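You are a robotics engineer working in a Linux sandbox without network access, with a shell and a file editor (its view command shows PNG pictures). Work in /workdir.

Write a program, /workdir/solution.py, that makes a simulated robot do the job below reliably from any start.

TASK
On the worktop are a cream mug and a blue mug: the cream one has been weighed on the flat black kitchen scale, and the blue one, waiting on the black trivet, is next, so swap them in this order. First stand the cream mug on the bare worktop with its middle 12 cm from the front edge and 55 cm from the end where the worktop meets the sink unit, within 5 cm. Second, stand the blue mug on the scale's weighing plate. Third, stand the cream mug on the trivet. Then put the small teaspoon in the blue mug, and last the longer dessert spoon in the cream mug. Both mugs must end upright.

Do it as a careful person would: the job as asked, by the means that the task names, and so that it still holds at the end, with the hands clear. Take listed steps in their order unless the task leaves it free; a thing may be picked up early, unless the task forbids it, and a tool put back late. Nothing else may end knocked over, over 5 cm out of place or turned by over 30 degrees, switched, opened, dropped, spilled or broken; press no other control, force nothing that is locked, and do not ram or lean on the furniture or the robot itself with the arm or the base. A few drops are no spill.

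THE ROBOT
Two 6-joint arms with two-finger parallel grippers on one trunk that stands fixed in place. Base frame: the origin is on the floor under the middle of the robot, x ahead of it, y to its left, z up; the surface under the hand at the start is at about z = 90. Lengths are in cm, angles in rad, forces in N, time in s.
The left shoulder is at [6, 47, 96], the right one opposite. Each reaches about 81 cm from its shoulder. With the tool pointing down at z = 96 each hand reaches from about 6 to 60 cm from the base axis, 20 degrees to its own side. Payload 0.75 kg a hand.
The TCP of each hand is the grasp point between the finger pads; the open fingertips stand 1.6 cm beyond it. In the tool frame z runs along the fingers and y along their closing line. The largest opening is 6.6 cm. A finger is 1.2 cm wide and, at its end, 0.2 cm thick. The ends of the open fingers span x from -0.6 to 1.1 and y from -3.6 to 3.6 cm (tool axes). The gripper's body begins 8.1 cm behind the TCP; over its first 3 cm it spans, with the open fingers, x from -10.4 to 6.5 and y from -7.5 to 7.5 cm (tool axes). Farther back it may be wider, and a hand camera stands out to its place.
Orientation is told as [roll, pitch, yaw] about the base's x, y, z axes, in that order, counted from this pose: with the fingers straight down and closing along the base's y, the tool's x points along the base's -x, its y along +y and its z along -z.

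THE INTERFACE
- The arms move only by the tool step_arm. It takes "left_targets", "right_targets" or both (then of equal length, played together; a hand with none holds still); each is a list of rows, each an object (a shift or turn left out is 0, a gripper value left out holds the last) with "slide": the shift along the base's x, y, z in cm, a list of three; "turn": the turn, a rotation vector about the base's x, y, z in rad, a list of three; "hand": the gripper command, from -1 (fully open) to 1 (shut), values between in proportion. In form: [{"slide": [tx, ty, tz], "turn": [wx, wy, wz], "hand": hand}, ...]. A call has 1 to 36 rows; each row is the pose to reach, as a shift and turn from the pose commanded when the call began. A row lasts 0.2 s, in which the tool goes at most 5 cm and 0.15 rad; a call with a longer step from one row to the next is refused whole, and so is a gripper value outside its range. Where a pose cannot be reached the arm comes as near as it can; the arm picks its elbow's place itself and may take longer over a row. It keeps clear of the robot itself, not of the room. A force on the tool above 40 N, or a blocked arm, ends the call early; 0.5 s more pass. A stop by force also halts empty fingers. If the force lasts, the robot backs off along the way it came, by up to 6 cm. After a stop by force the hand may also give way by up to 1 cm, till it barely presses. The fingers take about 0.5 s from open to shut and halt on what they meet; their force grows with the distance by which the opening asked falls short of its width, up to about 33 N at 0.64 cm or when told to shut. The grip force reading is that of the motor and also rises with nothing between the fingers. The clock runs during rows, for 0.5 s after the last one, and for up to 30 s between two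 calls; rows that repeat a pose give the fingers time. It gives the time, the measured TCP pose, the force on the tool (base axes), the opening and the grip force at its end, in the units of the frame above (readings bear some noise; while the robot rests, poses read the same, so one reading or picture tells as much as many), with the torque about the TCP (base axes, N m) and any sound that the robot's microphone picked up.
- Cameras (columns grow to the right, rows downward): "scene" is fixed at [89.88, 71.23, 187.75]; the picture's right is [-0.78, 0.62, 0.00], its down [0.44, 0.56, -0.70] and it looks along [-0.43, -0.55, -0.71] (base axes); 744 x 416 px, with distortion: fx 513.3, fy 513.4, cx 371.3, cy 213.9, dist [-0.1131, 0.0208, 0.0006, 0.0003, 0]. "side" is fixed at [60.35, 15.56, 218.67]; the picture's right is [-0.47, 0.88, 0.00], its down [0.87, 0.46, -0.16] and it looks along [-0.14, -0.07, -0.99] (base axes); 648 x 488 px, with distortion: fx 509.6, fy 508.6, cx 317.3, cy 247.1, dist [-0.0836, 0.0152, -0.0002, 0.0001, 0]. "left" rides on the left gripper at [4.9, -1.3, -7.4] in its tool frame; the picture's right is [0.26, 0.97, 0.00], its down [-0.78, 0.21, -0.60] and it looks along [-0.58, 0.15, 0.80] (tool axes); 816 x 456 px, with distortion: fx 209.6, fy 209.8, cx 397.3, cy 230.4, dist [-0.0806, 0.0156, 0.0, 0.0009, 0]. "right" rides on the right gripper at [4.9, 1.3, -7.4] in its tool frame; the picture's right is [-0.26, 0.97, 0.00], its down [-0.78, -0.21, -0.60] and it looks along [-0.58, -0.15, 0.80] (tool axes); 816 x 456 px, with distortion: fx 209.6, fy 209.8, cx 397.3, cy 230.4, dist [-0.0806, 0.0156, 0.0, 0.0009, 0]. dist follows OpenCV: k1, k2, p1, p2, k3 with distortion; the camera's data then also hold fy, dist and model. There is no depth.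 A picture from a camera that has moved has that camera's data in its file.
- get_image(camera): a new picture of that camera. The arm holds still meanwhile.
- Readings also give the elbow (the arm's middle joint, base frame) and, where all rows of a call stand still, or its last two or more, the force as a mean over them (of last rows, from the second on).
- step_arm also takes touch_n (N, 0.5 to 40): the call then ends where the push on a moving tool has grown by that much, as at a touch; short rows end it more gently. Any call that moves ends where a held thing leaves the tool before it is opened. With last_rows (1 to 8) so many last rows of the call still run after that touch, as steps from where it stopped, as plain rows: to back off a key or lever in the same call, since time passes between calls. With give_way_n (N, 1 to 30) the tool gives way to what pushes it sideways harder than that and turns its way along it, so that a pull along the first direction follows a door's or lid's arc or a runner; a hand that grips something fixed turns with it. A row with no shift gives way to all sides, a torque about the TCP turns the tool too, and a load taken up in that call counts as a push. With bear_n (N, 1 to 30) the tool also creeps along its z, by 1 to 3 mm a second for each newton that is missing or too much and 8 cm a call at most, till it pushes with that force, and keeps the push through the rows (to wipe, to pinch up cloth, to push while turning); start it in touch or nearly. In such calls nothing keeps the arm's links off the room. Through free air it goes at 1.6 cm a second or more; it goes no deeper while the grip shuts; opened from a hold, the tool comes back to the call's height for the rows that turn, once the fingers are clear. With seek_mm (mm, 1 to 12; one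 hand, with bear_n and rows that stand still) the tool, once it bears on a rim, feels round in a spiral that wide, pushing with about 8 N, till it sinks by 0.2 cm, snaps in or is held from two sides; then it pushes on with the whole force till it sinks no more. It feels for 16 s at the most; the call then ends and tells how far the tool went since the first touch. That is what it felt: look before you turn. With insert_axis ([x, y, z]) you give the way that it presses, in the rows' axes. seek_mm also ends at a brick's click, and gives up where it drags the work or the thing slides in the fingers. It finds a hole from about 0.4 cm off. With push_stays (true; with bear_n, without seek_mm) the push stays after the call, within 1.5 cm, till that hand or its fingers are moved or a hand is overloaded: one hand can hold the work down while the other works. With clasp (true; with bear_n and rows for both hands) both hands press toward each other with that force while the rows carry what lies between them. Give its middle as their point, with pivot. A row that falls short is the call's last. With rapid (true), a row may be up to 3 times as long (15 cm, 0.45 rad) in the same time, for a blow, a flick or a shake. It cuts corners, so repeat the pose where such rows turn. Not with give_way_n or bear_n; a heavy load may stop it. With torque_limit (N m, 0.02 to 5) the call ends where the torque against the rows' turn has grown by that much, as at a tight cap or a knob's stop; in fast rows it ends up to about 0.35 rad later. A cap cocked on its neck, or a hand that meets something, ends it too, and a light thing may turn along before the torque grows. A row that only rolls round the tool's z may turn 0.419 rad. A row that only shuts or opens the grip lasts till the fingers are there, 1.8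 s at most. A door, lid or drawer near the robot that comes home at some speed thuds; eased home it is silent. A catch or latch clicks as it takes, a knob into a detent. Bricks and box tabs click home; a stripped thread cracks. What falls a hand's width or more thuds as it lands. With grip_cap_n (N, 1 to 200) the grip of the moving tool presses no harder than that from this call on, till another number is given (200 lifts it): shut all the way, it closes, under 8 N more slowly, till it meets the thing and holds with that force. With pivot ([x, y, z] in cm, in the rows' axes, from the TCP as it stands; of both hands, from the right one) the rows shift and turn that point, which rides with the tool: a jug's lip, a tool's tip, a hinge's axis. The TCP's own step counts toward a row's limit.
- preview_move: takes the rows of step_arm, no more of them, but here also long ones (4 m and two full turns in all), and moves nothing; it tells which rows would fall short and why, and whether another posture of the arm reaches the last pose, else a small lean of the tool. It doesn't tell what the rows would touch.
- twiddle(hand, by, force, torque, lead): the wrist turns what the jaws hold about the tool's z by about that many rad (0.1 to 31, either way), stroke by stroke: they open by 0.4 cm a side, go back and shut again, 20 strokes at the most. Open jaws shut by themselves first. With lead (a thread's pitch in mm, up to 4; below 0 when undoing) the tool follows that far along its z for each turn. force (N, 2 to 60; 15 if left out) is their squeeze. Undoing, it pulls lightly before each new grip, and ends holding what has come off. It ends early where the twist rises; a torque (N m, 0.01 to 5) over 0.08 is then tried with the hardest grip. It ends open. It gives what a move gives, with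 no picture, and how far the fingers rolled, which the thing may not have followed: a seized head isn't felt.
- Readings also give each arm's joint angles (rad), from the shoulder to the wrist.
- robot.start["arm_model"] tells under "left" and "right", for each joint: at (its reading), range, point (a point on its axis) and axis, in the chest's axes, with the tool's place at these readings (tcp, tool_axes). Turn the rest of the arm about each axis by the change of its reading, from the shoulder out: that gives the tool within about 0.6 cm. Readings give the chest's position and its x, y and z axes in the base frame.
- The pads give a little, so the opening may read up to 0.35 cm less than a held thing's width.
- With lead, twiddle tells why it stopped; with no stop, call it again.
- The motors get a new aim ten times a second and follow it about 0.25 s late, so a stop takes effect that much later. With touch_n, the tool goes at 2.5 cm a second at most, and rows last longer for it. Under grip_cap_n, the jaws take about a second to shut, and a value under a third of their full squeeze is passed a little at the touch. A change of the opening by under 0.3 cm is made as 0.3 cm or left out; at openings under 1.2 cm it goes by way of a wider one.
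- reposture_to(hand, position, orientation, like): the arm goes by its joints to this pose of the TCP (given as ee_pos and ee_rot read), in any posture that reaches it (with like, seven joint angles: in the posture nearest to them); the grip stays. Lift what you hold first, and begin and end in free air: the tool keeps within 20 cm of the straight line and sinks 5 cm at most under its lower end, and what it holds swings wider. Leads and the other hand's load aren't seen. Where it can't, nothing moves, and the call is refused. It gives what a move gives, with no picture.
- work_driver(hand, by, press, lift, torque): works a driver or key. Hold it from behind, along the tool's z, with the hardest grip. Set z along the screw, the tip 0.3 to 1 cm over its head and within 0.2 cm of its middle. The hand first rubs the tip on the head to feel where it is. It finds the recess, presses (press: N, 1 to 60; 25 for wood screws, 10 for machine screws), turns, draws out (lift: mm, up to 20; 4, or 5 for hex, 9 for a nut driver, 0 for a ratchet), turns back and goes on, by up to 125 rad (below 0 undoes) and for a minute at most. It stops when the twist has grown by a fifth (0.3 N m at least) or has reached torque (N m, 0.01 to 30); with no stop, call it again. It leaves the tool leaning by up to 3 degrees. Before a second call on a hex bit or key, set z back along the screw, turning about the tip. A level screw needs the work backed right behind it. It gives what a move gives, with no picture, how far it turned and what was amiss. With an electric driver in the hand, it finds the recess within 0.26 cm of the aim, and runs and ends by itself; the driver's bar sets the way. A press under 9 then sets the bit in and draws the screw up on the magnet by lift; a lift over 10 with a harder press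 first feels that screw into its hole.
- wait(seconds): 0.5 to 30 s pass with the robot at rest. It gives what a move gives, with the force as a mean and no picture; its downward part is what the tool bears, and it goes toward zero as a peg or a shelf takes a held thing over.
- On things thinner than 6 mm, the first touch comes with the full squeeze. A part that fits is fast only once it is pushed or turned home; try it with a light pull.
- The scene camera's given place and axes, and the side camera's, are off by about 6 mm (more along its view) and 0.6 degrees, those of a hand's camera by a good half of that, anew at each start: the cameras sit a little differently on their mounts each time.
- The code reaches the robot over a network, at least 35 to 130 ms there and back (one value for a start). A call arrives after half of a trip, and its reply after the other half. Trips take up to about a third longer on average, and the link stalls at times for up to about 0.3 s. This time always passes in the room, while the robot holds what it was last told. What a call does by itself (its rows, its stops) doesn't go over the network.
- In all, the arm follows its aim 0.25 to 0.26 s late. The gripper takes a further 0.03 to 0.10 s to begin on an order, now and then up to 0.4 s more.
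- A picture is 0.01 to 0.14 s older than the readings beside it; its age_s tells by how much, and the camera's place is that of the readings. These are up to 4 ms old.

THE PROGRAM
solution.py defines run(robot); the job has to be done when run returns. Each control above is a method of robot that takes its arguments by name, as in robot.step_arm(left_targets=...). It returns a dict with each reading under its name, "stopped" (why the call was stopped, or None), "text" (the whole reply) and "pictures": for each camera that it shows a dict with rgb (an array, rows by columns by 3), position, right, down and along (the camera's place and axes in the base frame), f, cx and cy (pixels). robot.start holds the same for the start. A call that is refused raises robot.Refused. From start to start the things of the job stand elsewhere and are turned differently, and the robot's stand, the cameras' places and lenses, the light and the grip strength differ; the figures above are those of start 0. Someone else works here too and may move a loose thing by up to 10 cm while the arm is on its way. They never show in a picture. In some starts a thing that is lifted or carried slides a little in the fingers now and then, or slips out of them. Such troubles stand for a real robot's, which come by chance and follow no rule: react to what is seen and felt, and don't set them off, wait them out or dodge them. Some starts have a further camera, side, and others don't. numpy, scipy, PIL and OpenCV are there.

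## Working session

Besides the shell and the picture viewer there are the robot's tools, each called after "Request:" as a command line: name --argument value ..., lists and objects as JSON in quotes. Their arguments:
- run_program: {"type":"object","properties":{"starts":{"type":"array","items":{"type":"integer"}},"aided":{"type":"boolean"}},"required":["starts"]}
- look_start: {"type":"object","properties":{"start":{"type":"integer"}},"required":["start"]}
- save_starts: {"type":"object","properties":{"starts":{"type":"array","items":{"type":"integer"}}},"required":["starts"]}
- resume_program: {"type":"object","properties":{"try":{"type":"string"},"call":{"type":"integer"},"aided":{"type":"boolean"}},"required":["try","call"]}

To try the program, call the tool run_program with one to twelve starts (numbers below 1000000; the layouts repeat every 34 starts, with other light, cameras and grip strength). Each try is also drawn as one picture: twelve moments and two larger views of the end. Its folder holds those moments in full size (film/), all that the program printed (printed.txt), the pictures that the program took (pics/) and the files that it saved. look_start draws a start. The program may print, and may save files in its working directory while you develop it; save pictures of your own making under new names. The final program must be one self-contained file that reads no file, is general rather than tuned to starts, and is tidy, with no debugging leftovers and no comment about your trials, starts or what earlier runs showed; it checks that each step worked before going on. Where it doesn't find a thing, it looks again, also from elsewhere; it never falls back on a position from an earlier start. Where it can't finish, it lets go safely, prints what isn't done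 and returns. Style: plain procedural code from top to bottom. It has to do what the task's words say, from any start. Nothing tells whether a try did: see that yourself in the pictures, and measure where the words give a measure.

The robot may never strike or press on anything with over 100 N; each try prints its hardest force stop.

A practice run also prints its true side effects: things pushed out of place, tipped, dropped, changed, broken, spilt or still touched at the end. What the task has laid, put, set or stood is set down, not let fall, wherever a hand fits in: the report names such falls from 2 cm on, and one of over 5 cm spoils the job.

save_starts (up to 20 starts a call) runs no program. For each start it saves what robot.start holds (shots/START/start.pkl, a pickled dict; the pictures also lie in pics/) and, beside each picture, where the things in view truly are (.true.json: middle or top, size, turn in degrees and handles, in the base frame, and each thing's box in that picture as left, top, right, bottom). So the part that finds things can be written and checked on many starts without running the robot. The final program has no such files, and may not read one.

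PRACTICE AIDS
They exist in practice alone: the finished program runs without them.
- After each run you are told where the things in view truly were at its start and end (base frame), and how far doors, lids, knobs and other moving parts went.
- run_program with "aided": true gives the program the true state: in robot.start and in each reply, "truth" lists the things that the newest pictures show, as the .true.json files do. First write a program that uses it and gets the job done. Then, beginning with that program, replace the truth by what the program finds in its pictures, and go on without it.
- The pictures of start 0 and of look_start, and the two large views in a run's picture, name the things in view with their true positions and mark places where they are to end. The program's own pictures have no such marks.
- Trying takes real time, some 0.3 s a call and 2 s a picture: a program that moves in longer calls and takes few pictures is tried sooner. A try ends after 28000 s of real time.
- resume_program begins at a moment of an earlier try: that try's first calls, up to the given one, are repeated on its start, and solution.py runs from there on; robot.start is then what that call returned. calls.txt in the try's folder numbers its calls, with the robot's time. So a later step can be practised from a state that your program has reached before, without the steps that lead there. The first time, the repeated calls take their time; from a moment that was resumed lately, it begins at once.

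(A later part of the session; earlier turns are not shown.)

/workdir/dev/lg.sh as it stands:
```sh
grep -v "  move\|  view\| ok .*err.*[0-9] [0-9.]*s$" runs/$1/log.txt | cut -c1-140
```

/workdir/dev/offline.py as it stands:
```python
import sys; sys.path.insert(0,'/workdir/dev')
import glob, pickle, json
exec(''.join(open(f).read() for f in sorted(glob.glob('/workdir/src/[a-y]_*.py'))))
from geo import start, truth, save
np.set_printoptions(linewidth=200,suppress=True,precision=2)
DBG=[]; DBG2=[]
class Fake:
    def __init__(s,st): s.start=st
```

```bash
cd /workdir; ls runs | tail -30; sh dev/lg.sh 015_start111 | tail -120
```

```text
013_start21
013_start22
013_start23
013_start24
013_start3
013_start33
014_start11
014_start13
014_start18
014_start21
014_start22
014_start26
014_start27
014_start28
014_start29
014_start30
014_start31
014_start32
015_start100
015_start101
015_start102
015_start103
015_start104
015_start105
015_start106
015_start107
015_start108
015_start109
015_start110
015_start111
== stand_mug cream mug trivet
 -> plan_carry cream mug trivet ('right', (0.4363323129985824), 1, ([0., 0., 0.])) cpu 28
      T 88 mug (34.7, -6.1, 95.1) -99.0 6
  shut 0.49 33.3 F [0.2, 2.9, 7.3]
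 -> pinch_rim right cream mug True cpu 29
 -> way_for_mug cream mug [([34.48, -5.06, 94.2 ]), ([50.14, -8.46, 94.2 ])] cpu 29
      T 89 mug (34.7, -6.0, 99.7) -99.0 6
      T 90 mug (49.9, -9.5, 97.6) -112.0 3
      T 94 mug (50.1, -9.3, 96.7) -111.0 5
  ease [0.01 0.01 0.04] F [-1.9, -1.6, -7.9]
      T 96 mug (50.4, -9.1, 96.5) -112.0 0
 -> stand_mug cream mug trivet None cpu 32
== put_spoon teaspoon blue mug
 -> plan_spoon teaspoon blue mug ('left', ([25.48, 12.79, 91.6 ]), ([ 0., -0., -1.])) cpu 33
      T 112 teaspoon (27.0, 10.7, 90.7) 84.0 18
      T 114 teaspoon (27.2, 10.4, 90.7) 84.0 18
  ease [ 0.2  -0.21  0.25] F [-7.1, 11.4, -2.8]
  shut 0.0 25.5 F [-6.6, 11.6, -3.0]
 -> pinch_handle teaspoon blue mug None cpu 34
 loc #120 teaspoon MISS l [ 0.06  1.   12.33] best [41.74 20.14 30.07 16.16] 0.9s
 -> plan_spoon teaspoon blue mug ('left', ([26.66,  5.25, 91.6 ]), ([ 0., -0., -1.])) cpu 36
  ease [ 0.01 -0.03  0.23] F [-3.3, 7.6, -6.4]
      T 132 teaspoon (27.7, 10.5, 90.7) 87.0 18
  shut 0.0 25.2 F [0.4, -3.1, -0.1]
 -> pinch_handle teaspoon blue mug None cpu 38
 -> plan_spoon teaspoon blue mug ('left', ([27.27,  5.34, 91.6 ]), ([ 0., -0., -1.])) cpu 39
  ease [ 0.17 -0.13  0.43] F [-4.8, 9.6, -5.2]
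      T 147 teaspoon (27.7, 10.5, 90.7) 90.0 12
  shut 0.0 26.0 F [0.9, -2.3, 0.1]
      T 148 teaspoon (28.1, 10.5, 90.7) 91.0 18
 -> pinch_handle teaspoon blue mug None cpu 40
 -> plan_spoon teaspoon blue mug ('left', ([28.1 ,  5.32, 91.6 ]), ([ 0., -0., -1.])) cpu 41
  ease [ 0.1  -0.11  0.2 ] F [-4.0, 8.2, -5.9]
      T 164 teaspoon (27.5, 10.5, 90.7) 98.0 18
  shut 0.0 25.0 F [-1.9, 5.1, 0.1]
 -> pinch_handle teaspoon blue mug None cpu 42
 -> plan_spoon teaspoon blue mug ('left', ([28.11,  5.36, 91.6 ]), ([ 0.,  0., -1.])) cpu 43
  ease [-0.07  0.01  0.06] F [-6.3, 9.0, -5.4]
  shut 0.78 32.7 F [-4.4, 8.6, 0.8]
 -> pinch_handle teaspoon blue mug left cpu 44
      T 180 teaspoon (27.6, 10.4, 93.8) 97.0 18
      T 181 teaspoon (26.9, 8.8, 90.7) 100.0 13
   STOP 181 stopped in row 5 (left hand): the held thing left the tool; the commanded pose is now the measured one
 -> dip_spoon left teaspoon blue mug False cpu 44
 shows blue mug False [1.87]
 shows blue mug False [26.64]
 shows blue mug False [1.62]
 shows blue mug False [1.61]
 -> spoon_is_in left blue mug False cpu 47
 -> plan_spoon teaspoon blue mug ('left', ([27.93,  3.69, 91.6 ]), ([ 0.,  0., -1.])) cpu 48
  ease [ 0.07 -0.03  0.21] F [-5.9, 8.6, -5.6]
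      T 208 teaspoon (27.2, 8.8, 90.7) 96.0 18
  shut 0.0 26.2 F [-1.0, 1.8, -0.7]
 -> pinch_handle teaspoon blue mug None cpu 49
 loc #214 teaspoon MISS l [ 0.07  1.   19.58] best [39.43 19.02 59.01 18.55] 0.8s
 loc #216 teaspoon MISS l [ 0.08  1.   12.95] best [42.44  0.09 29.85  3.13] 0.8s
 -> plan_spoon teaspoon blue mug ('left', ([27.63,  3.57, 91.6 ]), ([ 0.,  0., -1.])) cpu 52
  ease [0.   0.   0.11] F [-4.8, 8.9, -6.1]
      T 229 teaspoon (27.5, 8.7, 91.1) 101.0 88
  shut 0.13 33.4 F [-2.7, 6.0, -0.3]
      T 230 teaspoon (26.1, 8.4, 90.7) 104.0 18
 -> pinch_handle teaspoon blue mug None cpu 54
 -> plan_spoon teaspoon blue mug ('left', ([27.27,  3.29, 91.6 ]), ([ 0.,  0., -1.])) cpu 55
  ease [-0.05 -0.02  0.  ] F [0.0, 1.3, -5.2]
      T 247 teaspoon (26.0, 8.4, 90.8) 104.0 17
  shut 0.76 33.0 F [-2.9, 7.3, -0.3]
 -> pinch_handle teaspoon blue mug left cpu 56
      T 248 teaspoon (25.9, 8.4, 94.2) 104.0 17
      T 249 teaspoon (25.9, 8.4, 104.3) 103.0 18
      T 251 teaspoon (44.6, 13.5, 111.3) 143.0 71
      T 252 teaspoon (51.7, 7.5, 112.0) 154.0 83
      T 256 teaspoon (51.8, 8.0, 111.8) 154.0 83
      T 257 teaspoon (51.8, 7.8, 99.9) 155.0 83
      T 258 teaspoon (52.7, 7.0, 99.0) 145.0 73
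 -> dip_spoon left teaspoon blue mug True cpu 57
 shows blue mug False [47.72]
 shows blue mug True [69.58]
 -> spoon_is_in left blue mug True cpu 59
 -> put_spoon teaspoon blue mug None cpu 59
== put_spoon dessert spoon cream mug
 -> plan_spoon dessert spoon cream mug ('right', ([ 27.76, -34.67,  91.6 ]), ([ 0., -0., -1.])) cpu 60
  ease [-0.05 -0.03 -0.  ] F [-6.5, -2.7, -5.1]
      T 279 spoon (29.4, -33.0, 91.5) 35.0 87
  shut 0.13 33.4 F [2.0, 1.7, -0.2]
      T 280 spoon (30.1, -34.0, 90.9) 24.0 17
 -> pinch_handle dessert spoon cream mug None cpu 61
 -> plan_spoon dessert spoon cream mug ('right', ([ 28.2, -35.3,  91.6]), ([ 0., -0., -1.])) cpu 62
  ease [-0.08  0.01 -0.03] F [-4.1, -0.2, -1.0]
  shut 0.76 33.1 F [-2.7, -0.4, 0.1]
 -> pinch_handle dessert spoon cream mug right cpu 63
      T 296 spoon (29.5, -34.0, 90.9) 27.0 0
   STOP 296 stopped in row 3 (right hand): the held thing left the tool; the commanded pose is now the measured one
 -> dip_spoon right dessert spoon cream mug False cpu 63
 shows cream mug False [2.29]
 shows cream mug False [19.76]
 shows cream mug False [2.27]
 shows cream mug False [1.82]
 -> spoon_is_in right cream mug False cpu 66
 -> plan_spoon dessert spoon cream mug ('right', ([ 27.8 , -35.31,  91.6 ]), ([ 0., -0., -1.])) cpu 67
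  ease [ 0. -0.  0.] F [-6.5, -3.7, -3.8]
      T 322 spoon (29.6, -34.0, 91.1) 30.0 25
  shut 0.66 33.5 F [-2.5, -0.6, 0.3]
 -> pinch_handle dessert spoon cream mug right cpu 69
      T 323 spoon (29.6, -34.0, 94.2) 30.0 26
      T 324 spoon (29.6, -34.2, 104.7) 30.0 26
      T 325 spoon (29.7, -34.2, 104.9) 30.0 28
      T 326 spoon (41.5, -17.5, 112.3) 157.0 78
      T 327 spoon (46.0, -12.1, 114.1) -159.0 76
      T 328 spoon (52.2, -6.6, 114.1) 178.0 87
      T 332 spoon (52.0, -6.2, 114.2) 174.0 99
      T 334 spoon (51.9, -6.3, 102.4) 170.0 99
      T 335 spoon (53.7, -6.2, 100.2) -168.0 56
 -> dip_spoon right dessert spoon cream mug True cpu 70
 shows cream mug True [91.68]
 -> spoon_is_in right cream mug True cpu 71
 -> put_spoon dessert spoon cream mug None cpu 71
== stand_mug blue mug scale 5.0
 -> stand_mug blue mug scale None cpu 72
== stand_mug cream mug trivet 5.0
 -> stand_mug cream mug trivet None cpu 72
```

```bash
cd /workdir; grep -n "== put_spoon dessert" runs/015_start108/log.txt; sed -n '/== put_spoon dessert/,$p' runs/015_start108/log.txt | cut -c1-200 | head -70
```

```text
231:== put_spoon dessert spoon cream mug
== put_spoon dessert spoon cream mug
  move l #155 x1 t=263.6 [ 31.  47. 116.] err [-0.07 -0.01 -0.06] [ 0.1 -0.5  0.4] lag [ -4. -20. -16.  -0.  22.  -5.] w 6.57 F [13.3, -1.1, 7.6]
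  move r #156 x1 t=266.0 [ 22.6 -37.6 114. ] err [ 0.12 -0.04 -0.16] [ 0.1 -0.3  0.3] lag [ 10. -20.  -3.   1.  -1.   6.] w 6.6 F [6.6, 2.1, 10.0]
  view r #157 True dp [-0.   -0.05  0.08] dr [-0.1 -0.  -0.1] grip [ 0.48 -0.    0.09]
 loc #157 dessert spoon ok r [ 1.06  1.   18.47] at [ 37.9 -29.   90. ] -152 err [0. 0. 0.] 0 0.5s
 -> plan_spoon dessert spoon cream mug ('right', ([ 27.48, -34.67,  91.6 ]), ([ 0., -0., -1.])) cpu 52
  move r #160 x2 t=276.5 [ 31.4 -31.6 114. ] err [ 0.02  0.15 -0.05] [ 0.5 -0.6  0.6] lag [  5.  -3. -18.  -5.  15.  13.] w 6.6 F [-10.1, -4.7, -10.9]
  move r #161 x1 t=278.3 [ 31.4 -31.6 102.6] err [ 0.38 -0.13 -0.06] [ 0.3 -0.6 -0.4] lag [ 2. -6. -2. -2. 11.  8.] w 6.6 F [1.8, 1.9, 6.3]
  view r #162 True dp [-0.07 -0.04 -0.04] dr [-0.3  0.4 -0.1] grip [ 0.48 -0.    0.09]
 loc #162 dessert spoon ok r [ 1.38  1.   19.38] at [ 37.7 -29.2  90. ] -152 err [-0.1 -0.1  0. ] 0 0.5s
  move r #164 x1 t=283.2 [ 27.3 -34.8  93.1] err [ 0.13 -0.12 -0.15] [ 0.2  0.  -0. ] lag [  3. -30.  -4.  -2.  14.   8.] w 3.2 F [10.9, 6.8, 1.0]
  move r #165 x1 t=284.6 [ 27.3 -34.8  91.4] err [ 0.12 -0.05  0.36] [ 0.3 -0.2  0.1] lag [12.  2.  3. -5.  2. 16.] w 3.2 F [0.8, -2.9, 23.5]
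  ease [-0.02  0.03  0.  ] F [-4.2, -0.7, 1.9]
      T 167 spoon (29.6, -33.4, 91.0) 31.0 26
  shut 0.66 32.9 F [4.2, 4.1, 2.7]
 -> pinch_handle dessert spoon cream mug right cpu 53
      T 168 spoon (29.7, -33.4, 94.1) 31.0 26
  move r #168 x1 t=287.4 [ 27.5 -34.7  94.8] err [ 0.11  0.01 -0.02] [ 0.1 -0.1  0.1] lag [  4. -30. -15.  -3.  15.   4.] w 0.66 F [-0.6, 0.6, -9.6]
      T 169 spoon (29.4, -33.5, 104.3) 30.0 27
  move r #169 x1 t=289.6 [ 27.5 -34.7 105. ] err [-0.13 -0.1   0.02] [ 0.1 -0.3 -0.1] lag [  2. -19. -23.  -1.  18.   1.] w 0.65 F [-0.2, 0.0, -9.1]
      T 170 spoon (29.5, -33.5, 104.5) 30.0 29
  move l #170 x1 t=294.6 [ 34.7  -0.5 114. ] err [-0.21 -0.04  0.12] [-0.2  0.  -0.4] lag [  4.  -6. -28.  -5.  11.   2.] w 6.57 F [-6.4, 10.1, -6.1]
      T 171 spoon (40.4, -28.9, 111.9) 130.0 124
      T 172 spoon (44.6, -28.8, 113.6) 111.0 99
  move r #172 x2 t=306.4 [ 43.8 -29.5 116.2] err [-0.02  0.02 -0.34] [-0.9  0.6 -1. ] lag [ -2. -10.  -2.  16.  -2. -15.] w 0.16 F [-0.9, 1.1, 5.7]
      T 173 spoon (52.5, -25.3, 114.3) 59.0 99
  move r #173 x1 t=308.2 [ 51.1 -26.1 116.2] err [0.11 0.02 0.17] [-0.7 -0.  -0.2] lag [ -0. -11. -15.  51. -13. -45.] w 0.16 F [-12.1, -4.6, -5.2]
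  view l #174 True dp [-0.03 -0.08  0.18] dr [-0.2 -0.  -0. ] grip [ 1.24 -0.29 -0.42]
 loc #176 cream mug ok lff [1.05 0.76 0.  ] at [ 50.3 -26.5  91.8] -95 err [-0.2 -0.2  0. ] 1 0.2s
  move r #177 x1 t=310.1 [ 51.1 -26.1 116.2] err [ 0.16 -0.09  0.18] [-0.1 -0.3 -0.4] lag [  2. -36.   4. -28. -10.  29.] w 0.16 F [12.0, 4.9, 4.1]
      T 178 spoon (53.2, -24.8, 102.7) 41.0 99
  move r #178 x1 t=313.5 [ 51.1 -26.1 104.2] err [0.08 0.1  0.18] [-0.2 -0.5  0.2] lag [  4. -12.   6.  -1.  -6.   5.] w 0.14 F [1.0, 1.1, 4.5]
      T 179 spoon (56.4, -23.4, 97.8) 32.0 60
  move r #180 x1 t=318.6 [ 42.2 -30.2 109.1] err [ 0.14 -0.05 -0.44] [-0.2  1.1 -0.4] lag [ -1. -37.   6. -32.   1.  27.] w 6.6 F [12.9, 3.5, -0.8]
 -> dip_spoon right dessert spoon cream mug True cpu 54
  move l #181 x1 t=323.6 [ 31.  47. 116.] err [-0.11 -0.04 -0.13] [0.2 0.3 0.6] lag [ -7. -22. -21.   1.  18.  -9.] w 6.57 F [13.0, -0.7, 7.2]
  move r #182 x1 t=325.0 [ 42.3 -30.3 114. ] err [-0.12  0.23  0.22] [0.  0.  0.1] lag [ -2. -32. -13. -43.  -2.  43.] w 6.6 F [1.5, 1.2, -9.8]
  move r #183 x1 t=327.9 [ 37.6 -32.3 114. ] err [-0.02  0.06  0.01] [ 0.  -0.2  0.1] lag [ -2.  -9. -14.   2.   3.  -3.] w 6.6 F [-9.8, -2.6, -9.2]
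  view r #184 True dp [ 0.   -0.02  0.01] dr [-0.1 -0.1  0.1] grip [ 0.48 -0.    0.09]
 loc #184 cream mug ok r [0.91 0.66 0.  ] at [ 50.3 -26.5  91.8] -95 err [-0.1 -0.1  0. ] 1 0.1s
 shows cream mug False [46.54]
  move r #185 x1 t=330.3 [ 44.8 -29.  114. ] err [-0.09 -0.16 -0.3 ] [ 0.   0.1 -0.2] lag [  0.  -4. -29.   2.  11.   4.] w 6.6 F [-12.0, -5.4, -9.6]
  view r #186 True dp [ 0.   -0.02  0.04] dr [ 0.1 -0.  -0. ] grip [ 0.48 -0.    0.09]
 loc #186 cream mug ok r [0.92 0.52 0.02] at [ 50.3 -26.5  91.8] -95 err [-0.1 -0.1  0. ] 1 0.1s
 shows cream mug False [31.72]
  move r #187 x1 t=333.9 [ 31. -47. 116.] err [-0.2  -0.02 -0.17] [-0.3  0.2 -0. ] lag [ -5. -23.  -8.   3.  10.   1.] w 6.6 F [12.1, 1.0, 9.9]
  move l #188 x1 t=338.6 [ 32.9   2.3 114. ] err [-0.07  0.02 -0.16] [ 0.2  0.4 -0.2] lag [  6.  -8. -26.  -3.   6.  -1.] w 6.57 F [-8.1, 11.3, -7.3]
  view l #189 True dp [-0.03  0.   -0.04] dr [0.  0.1 0. ] grip [ 1.24 -0.29 -0.42]
 loc #189 cream mug ok l [0.92 0.78 0.  ] at [ 50.2 -26.8  91.8] -100 err [-0.2 -0.4  0. ] -4 0.1s
 shows cream mug False [1.57]
  move l #190 x1 t=340.4 [ 32.8   2.3 114. ] err [-0.02 -0.12 -0.05] [-0.   0.3 -0.2] lag [  6. -11. -19.  -9.   4.   8.] w 6.57 F [-9.4, 15.9, -10.2]
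  view l #191 True dp [ 0.05  0.05 -0.1 ] dr [0.2 0.1 0.1] grip [ 1.24 -0.29 -0.42]
 loc #191 cream mug ok l [0.87 0.67 0.  ] at [ 50.2 -26.8  91.8] -100 err [-0.1 -0.5  0. ] -4 0.1s
 shows cream mug False [2.23]
 -> spoon_is_in right cream mug False cpu 57
  move l #192 x1 t=346.0 [ 31.  47. 116.] err [-0.05 -0.04  0.02] [ 0.  -0.   0.4] lag [ -8. -21. -20.  -1.  18.  -5.] w 6.57 F [11.6, -1.4, 7.8]
  move r #193 x1 t=348.4 [ 22.4 -37.6 114. ] err [0.33 0.06 0.02] [ 0.1 -0.5 -0. ] lag [  6. -23.  -2.   3.   2.   0.] w 6.6 F [7.1, 1.2, 9.6]
  view r #194 True dp [0.01 0.06 0.03] dr [-0.   0.1  0.1] grip [ 0.48 -0.    0.09]
 loc #194 dessert spoon MISS r [ 0.18  1.   18.  ] best [ 50.79 -37.4   33.41 -32.71] 1.0s
  move r #195 x1 t=351.1 [ 26.7 -37.4 114. ] err [ 0.17 -0.09  0.13] [ 0.3 -0.1 -0.2] lag [  7.  -8. -16.  -1.  -1.  11.] w 6.6 F [-8.2, -1.8, -9.6]
  view r #196 True dp [ 0.01 -0.04 -0.01] dr [-0.1 -0.1 -0.1] grip [ 0.48 -0.    0.09]
 loc #196 dessert spoon MISS r [ 0.07  1.   14.97] best [ 60.38 -33.7   74.98 -37.01] 1.0s
  move r #197 x1 t=354.4 [ 36.4 -36.6 114. ] err [-0.07  0.28  0.1 ] [-0.3 -0.   0.3] lag [ -9. -10. -12.   5.  -4.  -2.] w 6.6 F [-9.5, -2.9, -8.2]
  view r #198 True dp [-0.02 -0.01  0.04] dr [ 0.  -0.1  0. ] grip [ 0.48 -0.    0.09]
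 loc #198 dessert spoon MISS r [ 0.18  1.   13.73] best [ 67.63 -16.25  76.75 -26.52] 0.9s
  move r #199 x1 t=358.0 [ 28.5 -22.8 114. ] err [ 0.24 -0.06  0.02] [-0.2 -0.2  0.2] lag [  9. -14.  -8.   4.  -2.   6.] w 6.6 F [-4.9, -6.9, -7.7]
  view r #200 True dp [-0.05  0.   -0.09] dr [-0.2  0.2  0.1] grip [ 0.48 -0.    0.09]
 loc #200 dessert spoon MISS r [ 0.19  1.   14.53] best [ 57.21 -39.68  43.57 -34.68] 0.9s
  move r #201 x1 t=361.1 [ 37.7 -22.  114. ] err [ 0.04 -0.27  0.06] [-0.4  0.3 -0.3] lag [ -0. -15.  -3.   4.  -3.   4.] w 6.6 F [-13.0, -8.7, -11.7]
  view r #202 True dp [0.04 0.04 0.  ] dr [ 0. -0.  0.] grip [ 0.48 -0.    0.09]
```

```bash
cd /workdir; sed -n '/== put_spoon teaspoon/,$p' runs/015_start111/log.txt | cut -c1-200 | grep -v "^ shows\|plan_spoon" | head -120
```

```text
== put_spoon teaspoon blue mug
  move r #103 x1 t=152.1 [ 43.5 -10.  114. ] err [-0.14 -0.15  0.08] [ 0.   0.  -0.1] lag [ -2. -34. -29.   2.   8.   0.] w 6.57 F [1.1, 1.2, -6.5]
  move r #104 x1 t=156.4 [ 31. -47. 116.] err [-0.19  0.05  0.17] [ 0.1 -0.2 -0.2] lag [ -5. -18.  -3.   0.   5.   0.] w 6.57 F [12.3, 1.8, 8.7]
  move l #105 x1 t=159.9 [ 21.5  24.1 114. ] err [ 0.07 -0.16 -0.  ] [-0.3  0.1  0. ] lag [  6. -25. -12.  -7.  11.   3.] w 6.6 F [6.2, -6.2, 7.0]
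  view l #106 True dp [ 0.01  0.01 -0.19] dr [ 0.1  0.1 -0.3] grip [ 0.3  -0.26 -0.19]
 loc #106 teaspoon ok l [ 1.25  1.   13.93] at [26.5 24.5 90. ] -95 err [ 0.1 -0.3  0. ] -1 0.5s
  move l #108 x1 t=164.6 [ 25.9  17.8 114. ] err [-0.24  0.29 -0.04] [ 0.3  0.4 -0.1] lag [  5.  -5. -25.  -3.  11.  -4.] w 6.6 F [-8.1, 14.0, -12.1]
  move l #109 x1 t=166.5 [ 25.9  17.8 102.6] err [-0.07 -0.13  0.13] [-0.   0.1 -0.3] lag [  2. -10.  -6.  -2.   4.  -3.] w 6.6 F [0.5, -0.6, 6.0]
  view l #110 True dp [ 0.03 -0.16  0.05] dr [-0.1 -0.   0. ] grip [ 0.3  -0.26 -0.19]
 loc #110 teaspoon ok l [ 1.36  1.   14.1 ] at [26.5 24.5 90. ] -94 err [ 0.1 -0.4  0. ] -0 0.4s
      T 112 teaspoon (27.0, 10.7, 90.7) 84.0 18
  move l #112 x1 t=171.7 [25.6 12.8 93.1] err [ 0.05 -0.25 -0.08] [-0.1  0.   0.2] lag [  3. -17.  -1.  -2.   7.  -0.] w 3.19 F [0.9, -1.9, 5.8]
  move l #113 x1 t=173.1 [25.6 12.8 91.4] err [ 0.21 -0.46  1.58] [-1.6 -0.9  0.2] lag [  3.  10.  20.  -0. -10.  -9.] w 3.12 F [0.5, -2.0, 31.1]
      T 114 teaspoon (27.2, 10.4, 90.7) 84.0 18
  ease [ 0.2  -0.21  0.25] F [-7.1, 11.4, -2.8]
  shut 0.0 25.5 F [-6.6, 11.6, -3.0]
  move l #117 x1 t=177.9 [25.5 12.8 95.6] err [ 0.11 -0.18 -0.36] [0.2 0.2 0.4] lag [  3. -49. -17.  -3.  16.  -1.] w 3.19 F [0.8, 0.3, -10.0]
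 -> pinch_handle teaspoon blue mug None cpu 34
  move l #118 x1 t=180.6 [ 25.6  12.6 114. ] err [-0.07  0.24  0.04] [0.  0.1 0. ] lag [  5.  -6. -28.  -4.  16.  -1.] w 3.19 F [-8.4, 16.3, -14.4]
  move l #119 x1 t=183.2 [ 21.5  24.2 114. ] err [ 0.14  0.22 -0.13] [-0.1  0.1  0.3] lag [  7. -29. -12.  -7.  11.  11.] w 3.19 F [6.4, -9.5, 10.4]
  view l #120 True dp [ 0.    0.02 -0.  ] dr [-0. -0. -0.] grip [ 0.3  -0.26 -0.19]
 loc #120 teaspoon MISS l [ 0.06  1.   12.33] best [41.74 20.14 30.07 16.16] 0.9s
  move l #121 x1 t=186.6 [ 28.5  22.8 114. ] err [-0.12 -0.08  0.06] [-0.5 -0.1  0.2] lag [  1.  -4. -31.  -6.  17.   5.] w 3.19 F [-7.7, 7.5, -10.1]
  view l #122 True dp [ 0.01 -0.03  0.01] dr [ 0.  -0.   0.1] grip [ 0.3  -0.26 -0.19]
 loc #122 teaspoon ok l [ 1.05  1.   13.93] at [28.2 17.  90. ] -98 MOVED 7.8 err [ 0.3 -0.4  0.4] -2 0.5s
  move l #124 x1 t=192.1 [ 27.3  10.2 114. ] err [ 0.03 -0.03 -0.06] [ 0.1 -0.   0.1] lag [  3.  -7. -27.  -0.  16.  -7.] w 6.6 F [-7.5, 16.4, -12.4]
  move l #125 x1 t=194.0 [ 27.3  10.2 102.6] err [-0.06 -0.03  0.04] [ 0.5  0.2 -0.3] lag [  1. -51.   1.  -0.   1.  -1.] w 6.6 F [9.5, -16.6, 4.8]
  view l #126 True dp [-0.06 -0.02 -0.06] dr [0.  0.1 0. ] grip [ 0.3  -0.26 -0.19]
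 loc #126 teaspoon ok l [ 1.11  1.   13.93] at [28.2 17.  90. ] -97 err [ 0.2 -0.4  0.4] -1 0.5s
  move l #129 x2 t=200.3 [26.7  5.3 93.1] err [-0.08 -0.04 -0.28] [0.4 0.2 0.3] lag [  3. -60.   3.  -4.   3.  -3.] w 3.19 F [5.2, -11.6, -4.1]
  move l #130 x1 t=201.7 [26.7  5.3 91.4] err [-0.06 -0.07  0.26] [ 0.4 -0.1  0. ] lag [  1. -16.  14.   1. -11.  -8.] w 3.18 F [2.4, -4.8, 14.7]
  ease [ 0.01 -0.03  0.23] F [-3.3, 7.6, -6.4]
      T 132 teaspoon (27.7, 10.5, 90.7) 87.0 18
  shut 0.0 25.2 F [0.4, -3.1, -0.1]
  move l #134 x1 t=206.4 [26.7  5.3 95.6] err [ 0.05 -0.3   0.47] [-0.5 -0.4 -0.1] lag [ -1. -56. -14.  -2.  12.  -7.] w 3.19 F [0.6, 0.8, -8.5]
 -> pinch_handle teaspoon blue mug None cpu 38
  move l #135 x1 t=208.8 [ 24.9   8.5 114. ] err [ 0.01  0.18 -0.01] [0.2 0.1 0. ] lag [  0.  -9. -24.  -2.  13.  -5.] w 3.19 F [-9.8, 18.7, -16.3]
  move l #136 x1 t=211.6 [ 23.3  17.  114. ] err [-0.23  0.17 -0.1 ] [-0.3  0.1  0.1] lag [  0. -33. -14.  -6.  13.   1.] w 3.19 F [6.9, -12.0, 10.1]
  view l #137 True dp [ 0.02  0.05 -0.  ] dr [ 0.  -0.1 -0.1] grip [ 0.3  -0.26 -0.19]
 loc #137 teaspoon ok l [ 1.06  0.75 13.91] at [28.3 17.1 90. ] -95 err [ 0.2 -0.4  0.4] -2 0.5s
  move l #139 x1 t=216.4 [ 27.7  10.3 114. ] err [-0.05  0.18  0.21] [-0.1 -0.4  0.1] lag [  1.  -5. -28.  -1.  15.  -7.] w 6.6 F [-11.0, 17.6, -15.3]
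  move l #140 x1 t=218.3 [ 27.7  10.3 102.6] err [-0.13 -0.1   0.12] [-0.   0.1 -0.4] lag [ -1. -47.  -2.  -1.   5.  -2.] w 6.6 F [10.7, -17.8, 5.2]
  view l #141 True dp [ 0.   -0.02  0.02] dr [-0.   0.   0.1] grip [ 0.3  -0.26 -0.19]
 loc #141 teaspoon ok l [ 1.12  1.   13.91] at [28.2 17.2 90. ] -94 err [ 0.2 -0.3  0.4] -1 0.5s
  move l #144 x2 t=224.7 [27.4  5.4 93.1] err [ 0.09 -0.08 -0.2 ] [-0.1  0.2  0.1] lag [  7. -54.  -2.  -1.   8.  -4.] w 3.19 F [5.1, -10.5, -3.7]
  move l #145 x1 t=226.1 [27.4  5.4 91.4] err [ 0.12 -0.22  0.27] [-0.3 -0.1 -0.2] lag [  7. -17.  10.  -3.   1.  -1.] w 3.23 F [6.8, -11.3, 15.9]
  ease [ 0.17 -0.13  0.43] F [-4.8, 9.6, -5.2]
      T 147 teaspoon (27.7, 10.5, 90.7) 90.0 12
  shut 0.0 26.0 F [0.9, -2.3, 0.1]
      T 148 teaspoon (28.1, 10.5, 90.7) 91.0 18
  move l #149 x1 t=230.7 [27.3  5.3 95.6] err [ 0.05 -0.29  0.25] [-0.5 -0.1  0.1] lag [  5. -55. -15.  -5.  12.   1.] w 3.19 F [-0.2, 0.7, -8.5]
 -> pinch_handle teaspoon blue mug None cpu 40
  move l #150 x1 t=233.3 [ 25.5   8.6 114. ] err [-0.08  0.31  0.14] [ 0.  -0.2  0.4] lag [  4.  -2. -32.  -1.  15.   0.] w 3.19 F [-10.1, 18.6, -15.4]
  move l #151 x1 t=235.9 [ 23.7  17.1 114. ] err [-0.17  0.1   0.06] [-0.3  0.2 -0. ] lag [  1. -36.  -8.  -6.   8.   5.] w 3.19 F [6.3, -13.4, 9.5]
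  view l #152 True dp [-0.01  0.04 -0.06] dr [ 0.1  0.  -0.1] grip [ 0.3  -0.26 -0.19]
 loc #152 teaspoon ok l [ 1.02  0.52 13.91] at [28.2 17.1 90. ] -91 err [ 0.2 -0.4  0.4] -2 0.5s
  move l #154 x1 t=240.6 [ 28.1  10.3 114. ] err [-0.12  0.22  0.28] [-0.5 -0.4 -0. ] lag [  2.   2. -42.  -1.  24.  -4.] w 6.6 F [-10.7, 17.7, -16.6]
  move l #155 x1 t=242.7 [ 28.1  10.3 102.6] err [ 0.12 -0.09 -0.13] [ 0.2  0.1 -0.2] lag [  4. -12.  -0.  -3.   5.  -0.] w 6.6 F [-0.3, 0.6, 4.9]
  view l #156 True dp [ 0.01 -0.03 -0.04] dr [ 0.1 -0.1  0.1] grip [ 0.3  -0.26 -0.19]
 loc #156 teaspoon ok l [ 1.14  1.   13.93] at [28.2 17.2 90. ] -90 err [ 0.2 -0.3  0.4] -1 0.5s
  move l #161 x4 t=251.1 [28.2  5.4 93.1] err [-0.16  0.11 -0.39] [0.6 0.4 0.2] lag [  3. -59.   2.   2.  -2.   1.] w 3.19 F [6.2, -11.0, -4.4]
  move l #162 x1 t=252.5 [28.2  5.4 91.4] err [-0.2  -0.02  0.2 ] [0.3 0.5 0.2] lag [  3. -14.  13.  -3. -14.  -7.] w 3.17 F [2.5, -4.4, 15.2]
  ease [ 0.1  -0.11  0.2 ] F [-4.0, 8.2, -5.9]
      T 164 teaspoon (27.5, 10.5, 90.7) 98.0 18
  shut 0.0 25.0 F [-1.9, 5.1, 0.1]
  move l #166 x1 t=257.3 [28.1  5.3 95.6] err [-0.11 -0.2   0.49] [-0.4 -0.1  0. ] lag [ -1. -54. -18.  -3.  15.  -8.] w 3.19 F [-0.4, -0.8, -8.7]
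 -> pinch_handle teaspoon blue mug None cpu 42
  move l #167 x1 t=259.8 [ 26.1   8.7 114. ] err [ 0.14  0.44 -0.  ] [0.3 0.  0.2] lag [  5.  -1. -38.  -1.  19.  -5.] w 3.19 F [-8.8, 19.1, -16.4]
  move l #168 x1 t=262.3 [ 24.1  17.  114. ] err [-0.21  0.24 -0.14] [-0.3  0.2  0.3] lag [  3. -30. -14.  -4.  10.  -1.] w 3.19 F [6.4, -10.2, 7.0]
  view l #169 True dp [-0.01  0.01  0.05] dr [-0.1 -0.1 -0.2] grip [ 0.3  -0.26 -0.19]
 loc #169 teaspoon ok l [ 1.11  0.52 13.99] at [26.8 17.1 90. ] -84 MOVED 1.4 err [ 0.3 -0.3  0.4] -2 0.5s
  move l #171 x1 t=266.8 [ 27.6  10.3 114. ] err [-0.02  0.02 -0.03] [ 0.   0.  -0.1] lag [  5.  -3. -33.  -2.  19.  -4.] w 6.6 F [-11.7, 17.5, -15.2]
  move l #172 x1 t=268.7 [ 27.6  10.3 102.6] err [-0.03 -0.14 -0.27] [ 0.4  0.2 -0.6] lag [  3. -54.  -1.  -2.   4.   3.] w 6.6 F [10.6, -16.3, 4.8]
  view l #173 True dp [0.02 0.04 0.03] dr [-0.   0.   0.2] grip [ 0.3  -0.26 -0.19]
 loc #173 teaspoon ok l [ 1.17  1.   13.85] at [26.8 17.1 90. ] -84 err [ 0.3 -0.4  0.4] -2 0.4s
  move l #176 x2 t=274.8 [28.1  5.3 93.1] err [ 0.05 -0.1   0.04] [-0.3 -0.1 -0.2] lag [  4. -53.  -1.  -2.   8.  -2.] w 3.19 F [10.7, -18.8, 0.5]
  move l #177 x1 t=276.3 [28.1  5.3 91.4] err [ 0.04 -0.09  0.24] [-0.  -0.   0.1] lag [  4. -14.   7.  -2.  -2.   3.] w 3.18 F [5.2, -7.3, 15.0]
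  ease [-0.07  0.01  0.06] F [-6.3, 9.0, -5.4]
  shut 0.78 32.7 F [-4.4, 8.6, 0.8]
 -> pinch_handle teaspoon blue mug left cpu 44
      T 180 teaspoon (27.6, 10.4, 93.8) 97.0 18
  move l #180 x1 t=279.6 [28.1  5.2 94.7] err [ 0.02 -0.01  0.05] [0.3 0.1 0.3] lag [  3. -57. -15.  -3.  10.  -4.] w 0.78 F [-0.8, 1.2, -9.7]
      T 181 teaspoon (26.9, 8.8, 90.7) 100.0 13
   STOP 181 stopped in row 5 (left hand): the held thing left the tool; the commanded pose is now the measured one
  move l #181 x1 t=281.8 [ 28.1   5.2 105. ] err [ 0.09  0.16 -2.54] [ 0.  -0.2 -0. ] lag [0. 0. 0. 0. 0. 0.] w 0.0 F [2.9, -4.9, 3.5]
 -> dip_spoon left teaspoon blue mug False cpu 44
  move l #183 x1 t=285.2 [ 26.3   8.9 114. ] err [-0.19  0.44  2.02] [-2.  -1.   0.3] lag [ -1. -54. -17.   0.  13.  -1.] w 6.6 F [-1.5, 3.7, -10.9]
  move l #185 x2 t=289.5 [ 40.4  17.5 114. ] err [ 0.09 -0.08  0.13] [-0.4 -0.2  0.1] lag [  3. -49. -19.  -2.  11.   5.] w 6.6 F [-1.4, -0.3, -8.9]
  view l #186 True dp [-0.01 -0.03  0.12] dr [-0.1 -0.1 -0.1] grip [ 0.3  -0.26 -0.19]
 loc #186 blue mug ok l [ 1.11  0.79 -0.  ] at [51.   8.4 91.8] -60 err [-0.  -0.5  0. ] 2 0.1s
  move l #187 x1 t=291.8 [ 45.6  13.  114. ] err [ 0.28  0.01 -0.21] [-0.   0.3  0.2] lag [  7. -23. -12.  -8.  11.   7.] w 6.6 F [-14.7, 10.9, -12.2]
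  view l #188 True dp [-0.02 -0.03  0.01] dr [ 0.1 -0.1 -0.1] grip [ 0.3  -0.26 -0.19]
 loc #188 blue mug ok l [ 1.12  0.78 -0.01] at [51.   8.4 91.8] -60 err [-0.  -0.4  0. ] 2 0.1s
  move l #189 x1 t=296.9 [ 31.  47. 116.] err [ 0.18 -0.39 -0.14] [ 0.3 -0.5 -0.8] lag [-17. -37.  -9.   2.  26.  -6.] w 6.6 F [12.8, -0.6, 9.6]
  move r #191 x2 t=302.4 [ 38.9  -6.5 114. ] err [ 0.    0.07 -0.13] [ 0.1  0.  -0.1] lag [-0. -1. -6. -0.  1.  2.] w 6.57 F [2.7, 2.0, 7.0]
  view r #192 True dp [ 0.03  0.04 -0.03] dr [-0.1 -0.  -0. ] grip [ 0.24 -0.14  0.33]
 loc #192 blue mug ok r [ 1.04  0.76 -0.  ] at [51.   8.3 91.8] -60 err [-0.  -0.6  0. ] 2 0.1s
  move r #193 x1 t=304.4 [ 38.9  -6.6 114. ] err [-0.07  0.02 -0.32] [-0.3  0.4 -0.1] lag [ -6. -40.  -8.   3.   2.  -9.] w 6.57 F [5.2, 9.7, 0.4]
  view r #194 True dp [-0.03 -0.   -0.01] dr [-0.  0.  0.] grip [ 0.23 -0.14  0.34]
 loc #194 blue mug ok r [ 1.05  0.77 -0.  ] at [51.   8.3 91.8] -60 err [ 0.  -0.5  0. ] 2 0.1s
 -> spoon_is_in left blue mug False cpu 47
  move r #195 x1 t=309.8 [ 31. -47. 116.] err [-0.05  0.1   0.08] [ 0.3 -0.5 -0.1] lag [ -6. -16.  -8.  -2.   8.   1.] w 6.57 F [12.6, 1.3, 8.6]
  move l #196 x1 t=313.5 [ 23.5  17.  114. ] err [0.1  0.34 0.04] [-0.2  0.1  0.3] lag [ 14. -12. -21.  -1.  11.   9.] w 6.6 F [-3.1, 8.2, -5.5]
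  view l #197 True dp [ 0.01  0.07 -0.07] dr [0.1 0.1 0. ] grip [ 0.3  -0.26 -0.19]
 loc #197 teaspoon ok l [ 1.26  1.   14.15] at [25.6 15.2 90. ] -78 MOVED 2.2 err [-0.1 -0.4  0.3] 2 0.4s
  move l #199 x1 t=317.4 [ 26.9   8.6 114. ] err [-0.05  0.13 -0.1 ] [ 0.2  0.1 -0.5] lag [ 12.  -9. -28.   1.  24.   5.] w 6.6 F [-10.0, 20.9, -15.3]
  move l #200 x1 t=319.2 [ 26.9   8.6 102.6] err [ 0.01 -0.16 -0.06] [-0.2 -0.3 -0.5] lag [  9. -54.  -6.   3.  17.   9.] w 6.6 F [10.8, -18.9, 5.8]
  view l #201 True dp [-0.03 -0.01 -0.07] dr [0.1 0.2 0.1] grip [ 0.3  -0.26 -0.19]
 loc #201 teaspoon ok l [ 1.33  1.   14.02] at [25.6 15.2 90. ] -79 err [-0.1 -0.5  0.3] 1 0.4s
  move l #205 x3 t=326.6 [27.9  3.7 93.1] err [-0.02 -0.24  0.11] [-0.4 -0.1  0. ] lag [  8. -67.  11.   1.   6.   2.] w 3.19 F [11.3, -19.9, 1.1]
  move l #206 x1 t=328.1 [27.9  3.7 91.4] err [ 0.04 -0.23  0.2 ] [-0.1  0.1  0.2] lag [  1. -26.  24.  -1.  -3.   2.] w 3.17 F [1.4, -6.8, 14.9]
  ease [ 0.07 -0.03  0.21] F [-5.9, 8.6, -5.6]
      T 208 teaspoon (27.2, 8.8, 90.7) 96.0 18
  shut 0.0 26.2 F [-1.0, 1.8, -0.7]
  move l #210 x1 t=332.9 [27.9  3.7 95.6] err [0.04 0.08 0.43] [0.1 0.1 0. ] lag [  7. -63.  -5.   1.   9.   4.] w 3.19 F [-1.4, 1.1, -9.6]
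 -> pinch_handle teaspoon blue mug None cpu 49
  move l #211 x1 t=335.6 [ 25.2   9.1 114. ] err [-0.05  0.28  0.2 ] [-0.2 -0.2  0.1] lag [  7. -49. -18.   3.  16.   3.] w 3.19 F [-1.1, 0.6, -9.6]
  move l #213 x2 t=338.5 [ 23.1  15.4 114. ] err [ 0.07  0.22 -0.21] [0.2 0.  0. ] lag [ 13. -17. -28.  -3.  19.   9.] w 3.19 F [-3.6, 8.7, -10.6]
  view l #214 True dp [ 0.01 -0.02  0.04] dr [-0.  -0.1 -0.1] grip [ 0.3  -0.26 -0.19]
 loc #214 teaspoon MISS l [ 0.07  1.   19.58] best [39.43 19.02 59.01 18.55] 0.8s
```

```bash
cd /workdir; cat > dev/sp.py <<'E'
import glob,re,sys
for d in sorted(glob.glob('/workdir/runs/01[1-9]_*')+glob.glob('/workdir/runs/0[2-9][0-9]_*')):
    if len(sys.argv)>1 and d.split('/')[-1][:3]<sys.argv[1]: continue
    try: L=open(d+'/log.txt').read().split('\n')
    except: continue
    cur=None; out=[]
    for i,l in enumerate(L):
        if l.startswith('== put_spoon'): cur=l.split()[2][0]
        if l.startswith('== stand'): cur=None
        if cur and l.startswith('  shut'):
            w=l.split()[1]; tilt=''; ez=''
            for k in L[i-2:i+3]:
                m=re.match(r'\s+T \d+ (tea)?spoon \(.*\) \S+ (\S+)',k)
                if m: tilt=m[2]
            for k in L[i-3:i]:
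                m=re.match(r'  ease \[(.*?)\]',k)
                if m: ez=m[1].split()[2]
            out.append(f'{cur}:{w}/{tilt}/{ez}')
    print(d.split('/')[-1],' '.join(out))
E
python3 dev/sp.py; cat dev/data.py | head -60
```

```text
011_start20 t:0.29/1/
011_start3 
011_start7 t:0.82/0/ d:0.85/2/
011_start9 t:0.8/0/ d:0.61/32/
012_start10 t:0.82/3/ d:0.8/0/
012_start14 t:0.0// t:0.82/6/ d:0.8/1/ d:0.78/15/
012_start20 t:0.8/5/ d:0.8/0/
012_start25 t:0.8/1/
012_start3 
012_start33 
013_start11 t:0.82/7/ d:1.22/22/
013_start13 t:0.8/2/
013_start16 t:0.82/0/ d:0.82/2/
013_start17 t:0.81/3/ d:0.79/0/
013_start18 t:2.44// t:1.38// t:2.46// t:0.83/2/ t:0.81/0/ t:0.81/2/ d:0.78/0/
013_start19 t:0.82/6/ d:0.0/4/ d:0.82/4/
013_start21 
013_start22 t:0.81/0/
013_start23 t:0.8/6/ d:0.8/0/
013_start24 t:0.79/0/ d:0.79/0/
013_start3 t:0.0// t:0.81/2/ d:0.81/0/
013_start33 t:0.82/1/ d:0.82/0/
014_start11 t:0.82/0/0. d:0.78/1/-0.
014_start13 t:0.8/3/0. d:0.8/0/0.
014_start18 t:0.83/7/0.11 d:0.81/1/0.03
014_start21 t:0.81/0/0.06 d:0.84/3/0.03
014_start22 t:0.76/2/0.16 d:0.79/1/0.05
014_start26 t:0.81/1/-0. d:0.78/1/0.06
014_start27 t:0.81/1/0. d:0.78/1/-0.
014_start28 t:0.79/4/0. d:0.79/1/0.
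014_start29 t:0.81/0/-0. d:0.0//0. d:0.79/13/0.
014_start30 t:0.81/3/0. d:0.81/1/0.03
014_start31 t:0.8/1/-0. d:0.8/0/0.
014_start32 t:0.8/4/0. d:0.8/0/0.06
015_start100 t:0.82/4/0. d:0.82/2/0.
015_start101 t:0.81/0/-0. d:0.81/2/0.05
015_start102 t:0.82/1/0. d:0.8/2/0.
015_start103 t:0.81/1/0. d:0.81/2/0.08
015_start104 t:0.0//0.11 t:0.73/13/-0.09 t:0.0/5/0.35 t:0.8/4/0.06 d:0.77/1/-0.
015_start105 t:0.8/3/0.08 d:0.83/0/0.
015_start106 t:0.82/3/0. d:0.82/0/-0.05
015_start107 t:0.81/3/-0. d:0.81/0/-0.
015_start108 t:0.81/13/0.06 t:0.78/8/0.1 d:0.66/26/0.
015_start109 t:0.81/1/0.1 d:0.81/0/0.
015_start110 t:0.8/6/0. d:0.8/0/0.06 d:0.84/2/0.11
015_start111 t:0.0/18/0.25 t:0.0/18/0.23 t:0.0/18/0.43 t:0.0/18/0.2 t:0.78/18/0.06 t:0.0/18/0.21 t:0.13/18/0.11 t:0.76/17/0. d:0.13/17/-0. d:0.76/0/-0.03 d:0.66/26/0.
from offline import *
import os
def load(run):
    d=pickle.load(open(f'/workdir/runs/{run}/calls.pkl','rb'))
    for l in d['looks']:
        l['view']=dict(l['cam'],rgb=cv2.imdecode(np.frombuffer(l['png'],np.uint8),1))
    return d
def sheet(name,ims,cols,sc=1.0,labels=None):
    ims=[cv2.resize(i,None,fx=sc,fy=sc,interpolation=cv2.INTER_AREA if sc<1 else cv2.INTER_CUBIC) for i in ims]
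    ims=[np.dstack([i]*3) if i.ndim==2 else i for i in ims]
    w=max(i.shape[1] for i in ims); h=max(i.shape[0] for i in ims)
    W=np.zeros((h*((len(ims)+cols-1)//cols),w*cols,3),np.uint8)
    for k,i in enumerate(ims):
        i=np.ascontiguousarray(i.astype(np.uint8))
        if labels: cv2.putText(i,str(labels[k]),(3,13),0,0.45,(255,0,0),1)
        W[(k//cols)*h:(k//cols)*h+i.shape[0],(k%cols)*w:(k%cols)*w+i.shape[1]]=i
    save(name,W)
def cached(s,noside=0): return pickle.load(open(f'/workdir/cache/{s}_{noside}.pkl','rb'))
def true_world(T):
    g=lambda n:[t for t in T if t['name']==n]
    out={}
    ms=[]
    for t in g('mug'):
        a=np.radians(t['yaw']); ms.append({'at':at_height(np.array(t['centre'])-1.85*level(a),round(t['foot_top_z'][0],1)),'yaw':a,'tilt':t['tilt']})
    out['mugs']=sorted(ms,key=lambda m:-m['at'][1])
    for n,k in(('teaspoon','teaspoon'),('dessert spoon','spoon')):
        for t in g(k):
            a=wrap(np.radians(t['yaw'])+np.pi); out[n]={'at':at_height(np.array(t['centre'])-SPOONS[n]/2*level(a),t['foot_top_z'][0]),'yaw':a,'tilt':t['tilt']}
    for n,k in(('scale','kitchen scale pan'),('trivet','trivet')):
        for t in g(k):
            if 'top' in t: out[n]={'at':np.array(t['top']),'yaw':np.radians(t['yaw']+90)}
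            elif n not in out: out[n]={'at':np.array(t['centre'])+0.9*UP,'yaw':np.radians(t['yaw']+90)}
    for t in g('clear worktop end'): out['edge'],out['end']=t['top'][0]-33,t['top'][1]+36
    return out
def start_truth(s):
    t=true_world(truth(s)); t['cream mug'],t['blue mug']=t['mugs']; return t
def ortho(v,box,cell,z=TOP,img=None):
    px=project(v,grid_of(box,cell,z)); im=sample(v['rgb'] if img is None else img,px)
    return im*(in_picture(v,px)[...,None] if im.ndim==3 else in_picture(v,px))
def ready(s,noside=0):
    w,V=cached(s,noside); return w,[prepared(w,v) for v in V]
def crop(v,P,size,img=None,out=160):
    c=project(v,np.array(P,float)); r=size*v['focal'][0]/max((np.array(P)-v['position'])@v['axes'][2],1)
    g=np.stack(np.meshgrid(np.linspace(-r,r,out)+c[0],np.linspace(-r,r,out)+c[1]),-1).astype(np.float32)
    return cv2.remap(v['rgb'] if img is None else img,g,None,cv2.INTER_CUBIC),(lambda X:(project(v,X)-c+r)/(2*r)*(out-1))
def groups(run):
    d=load(run); G=[]; W={}
    for l in d['looks']:
        l['view']=prepared({'arms':l['arms']},l['view'])
        if G and l['call']<=G[-1][-1]['call']+1: G[-1].append(l)
        else: G.append([l])
    return d,G
def match_truth(l):
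    T=true_world(l['truth']); old=l['things'] or {}
    ms=T['mugs']
    if len(ms)==2:
        if not old or MUGS[1] not in old: T['cream mug'],T['blue mug']=ms
        else:
            c=lambda a,b:min(length(a['at']-old[MUGS[0]]['at']),length(b['at']-old[MUGS[1]]['at']))
            T['cream mug'],T['blue mug']=ms if c(*ms)<c(*ms[::-1]) else ms[::-1]
```

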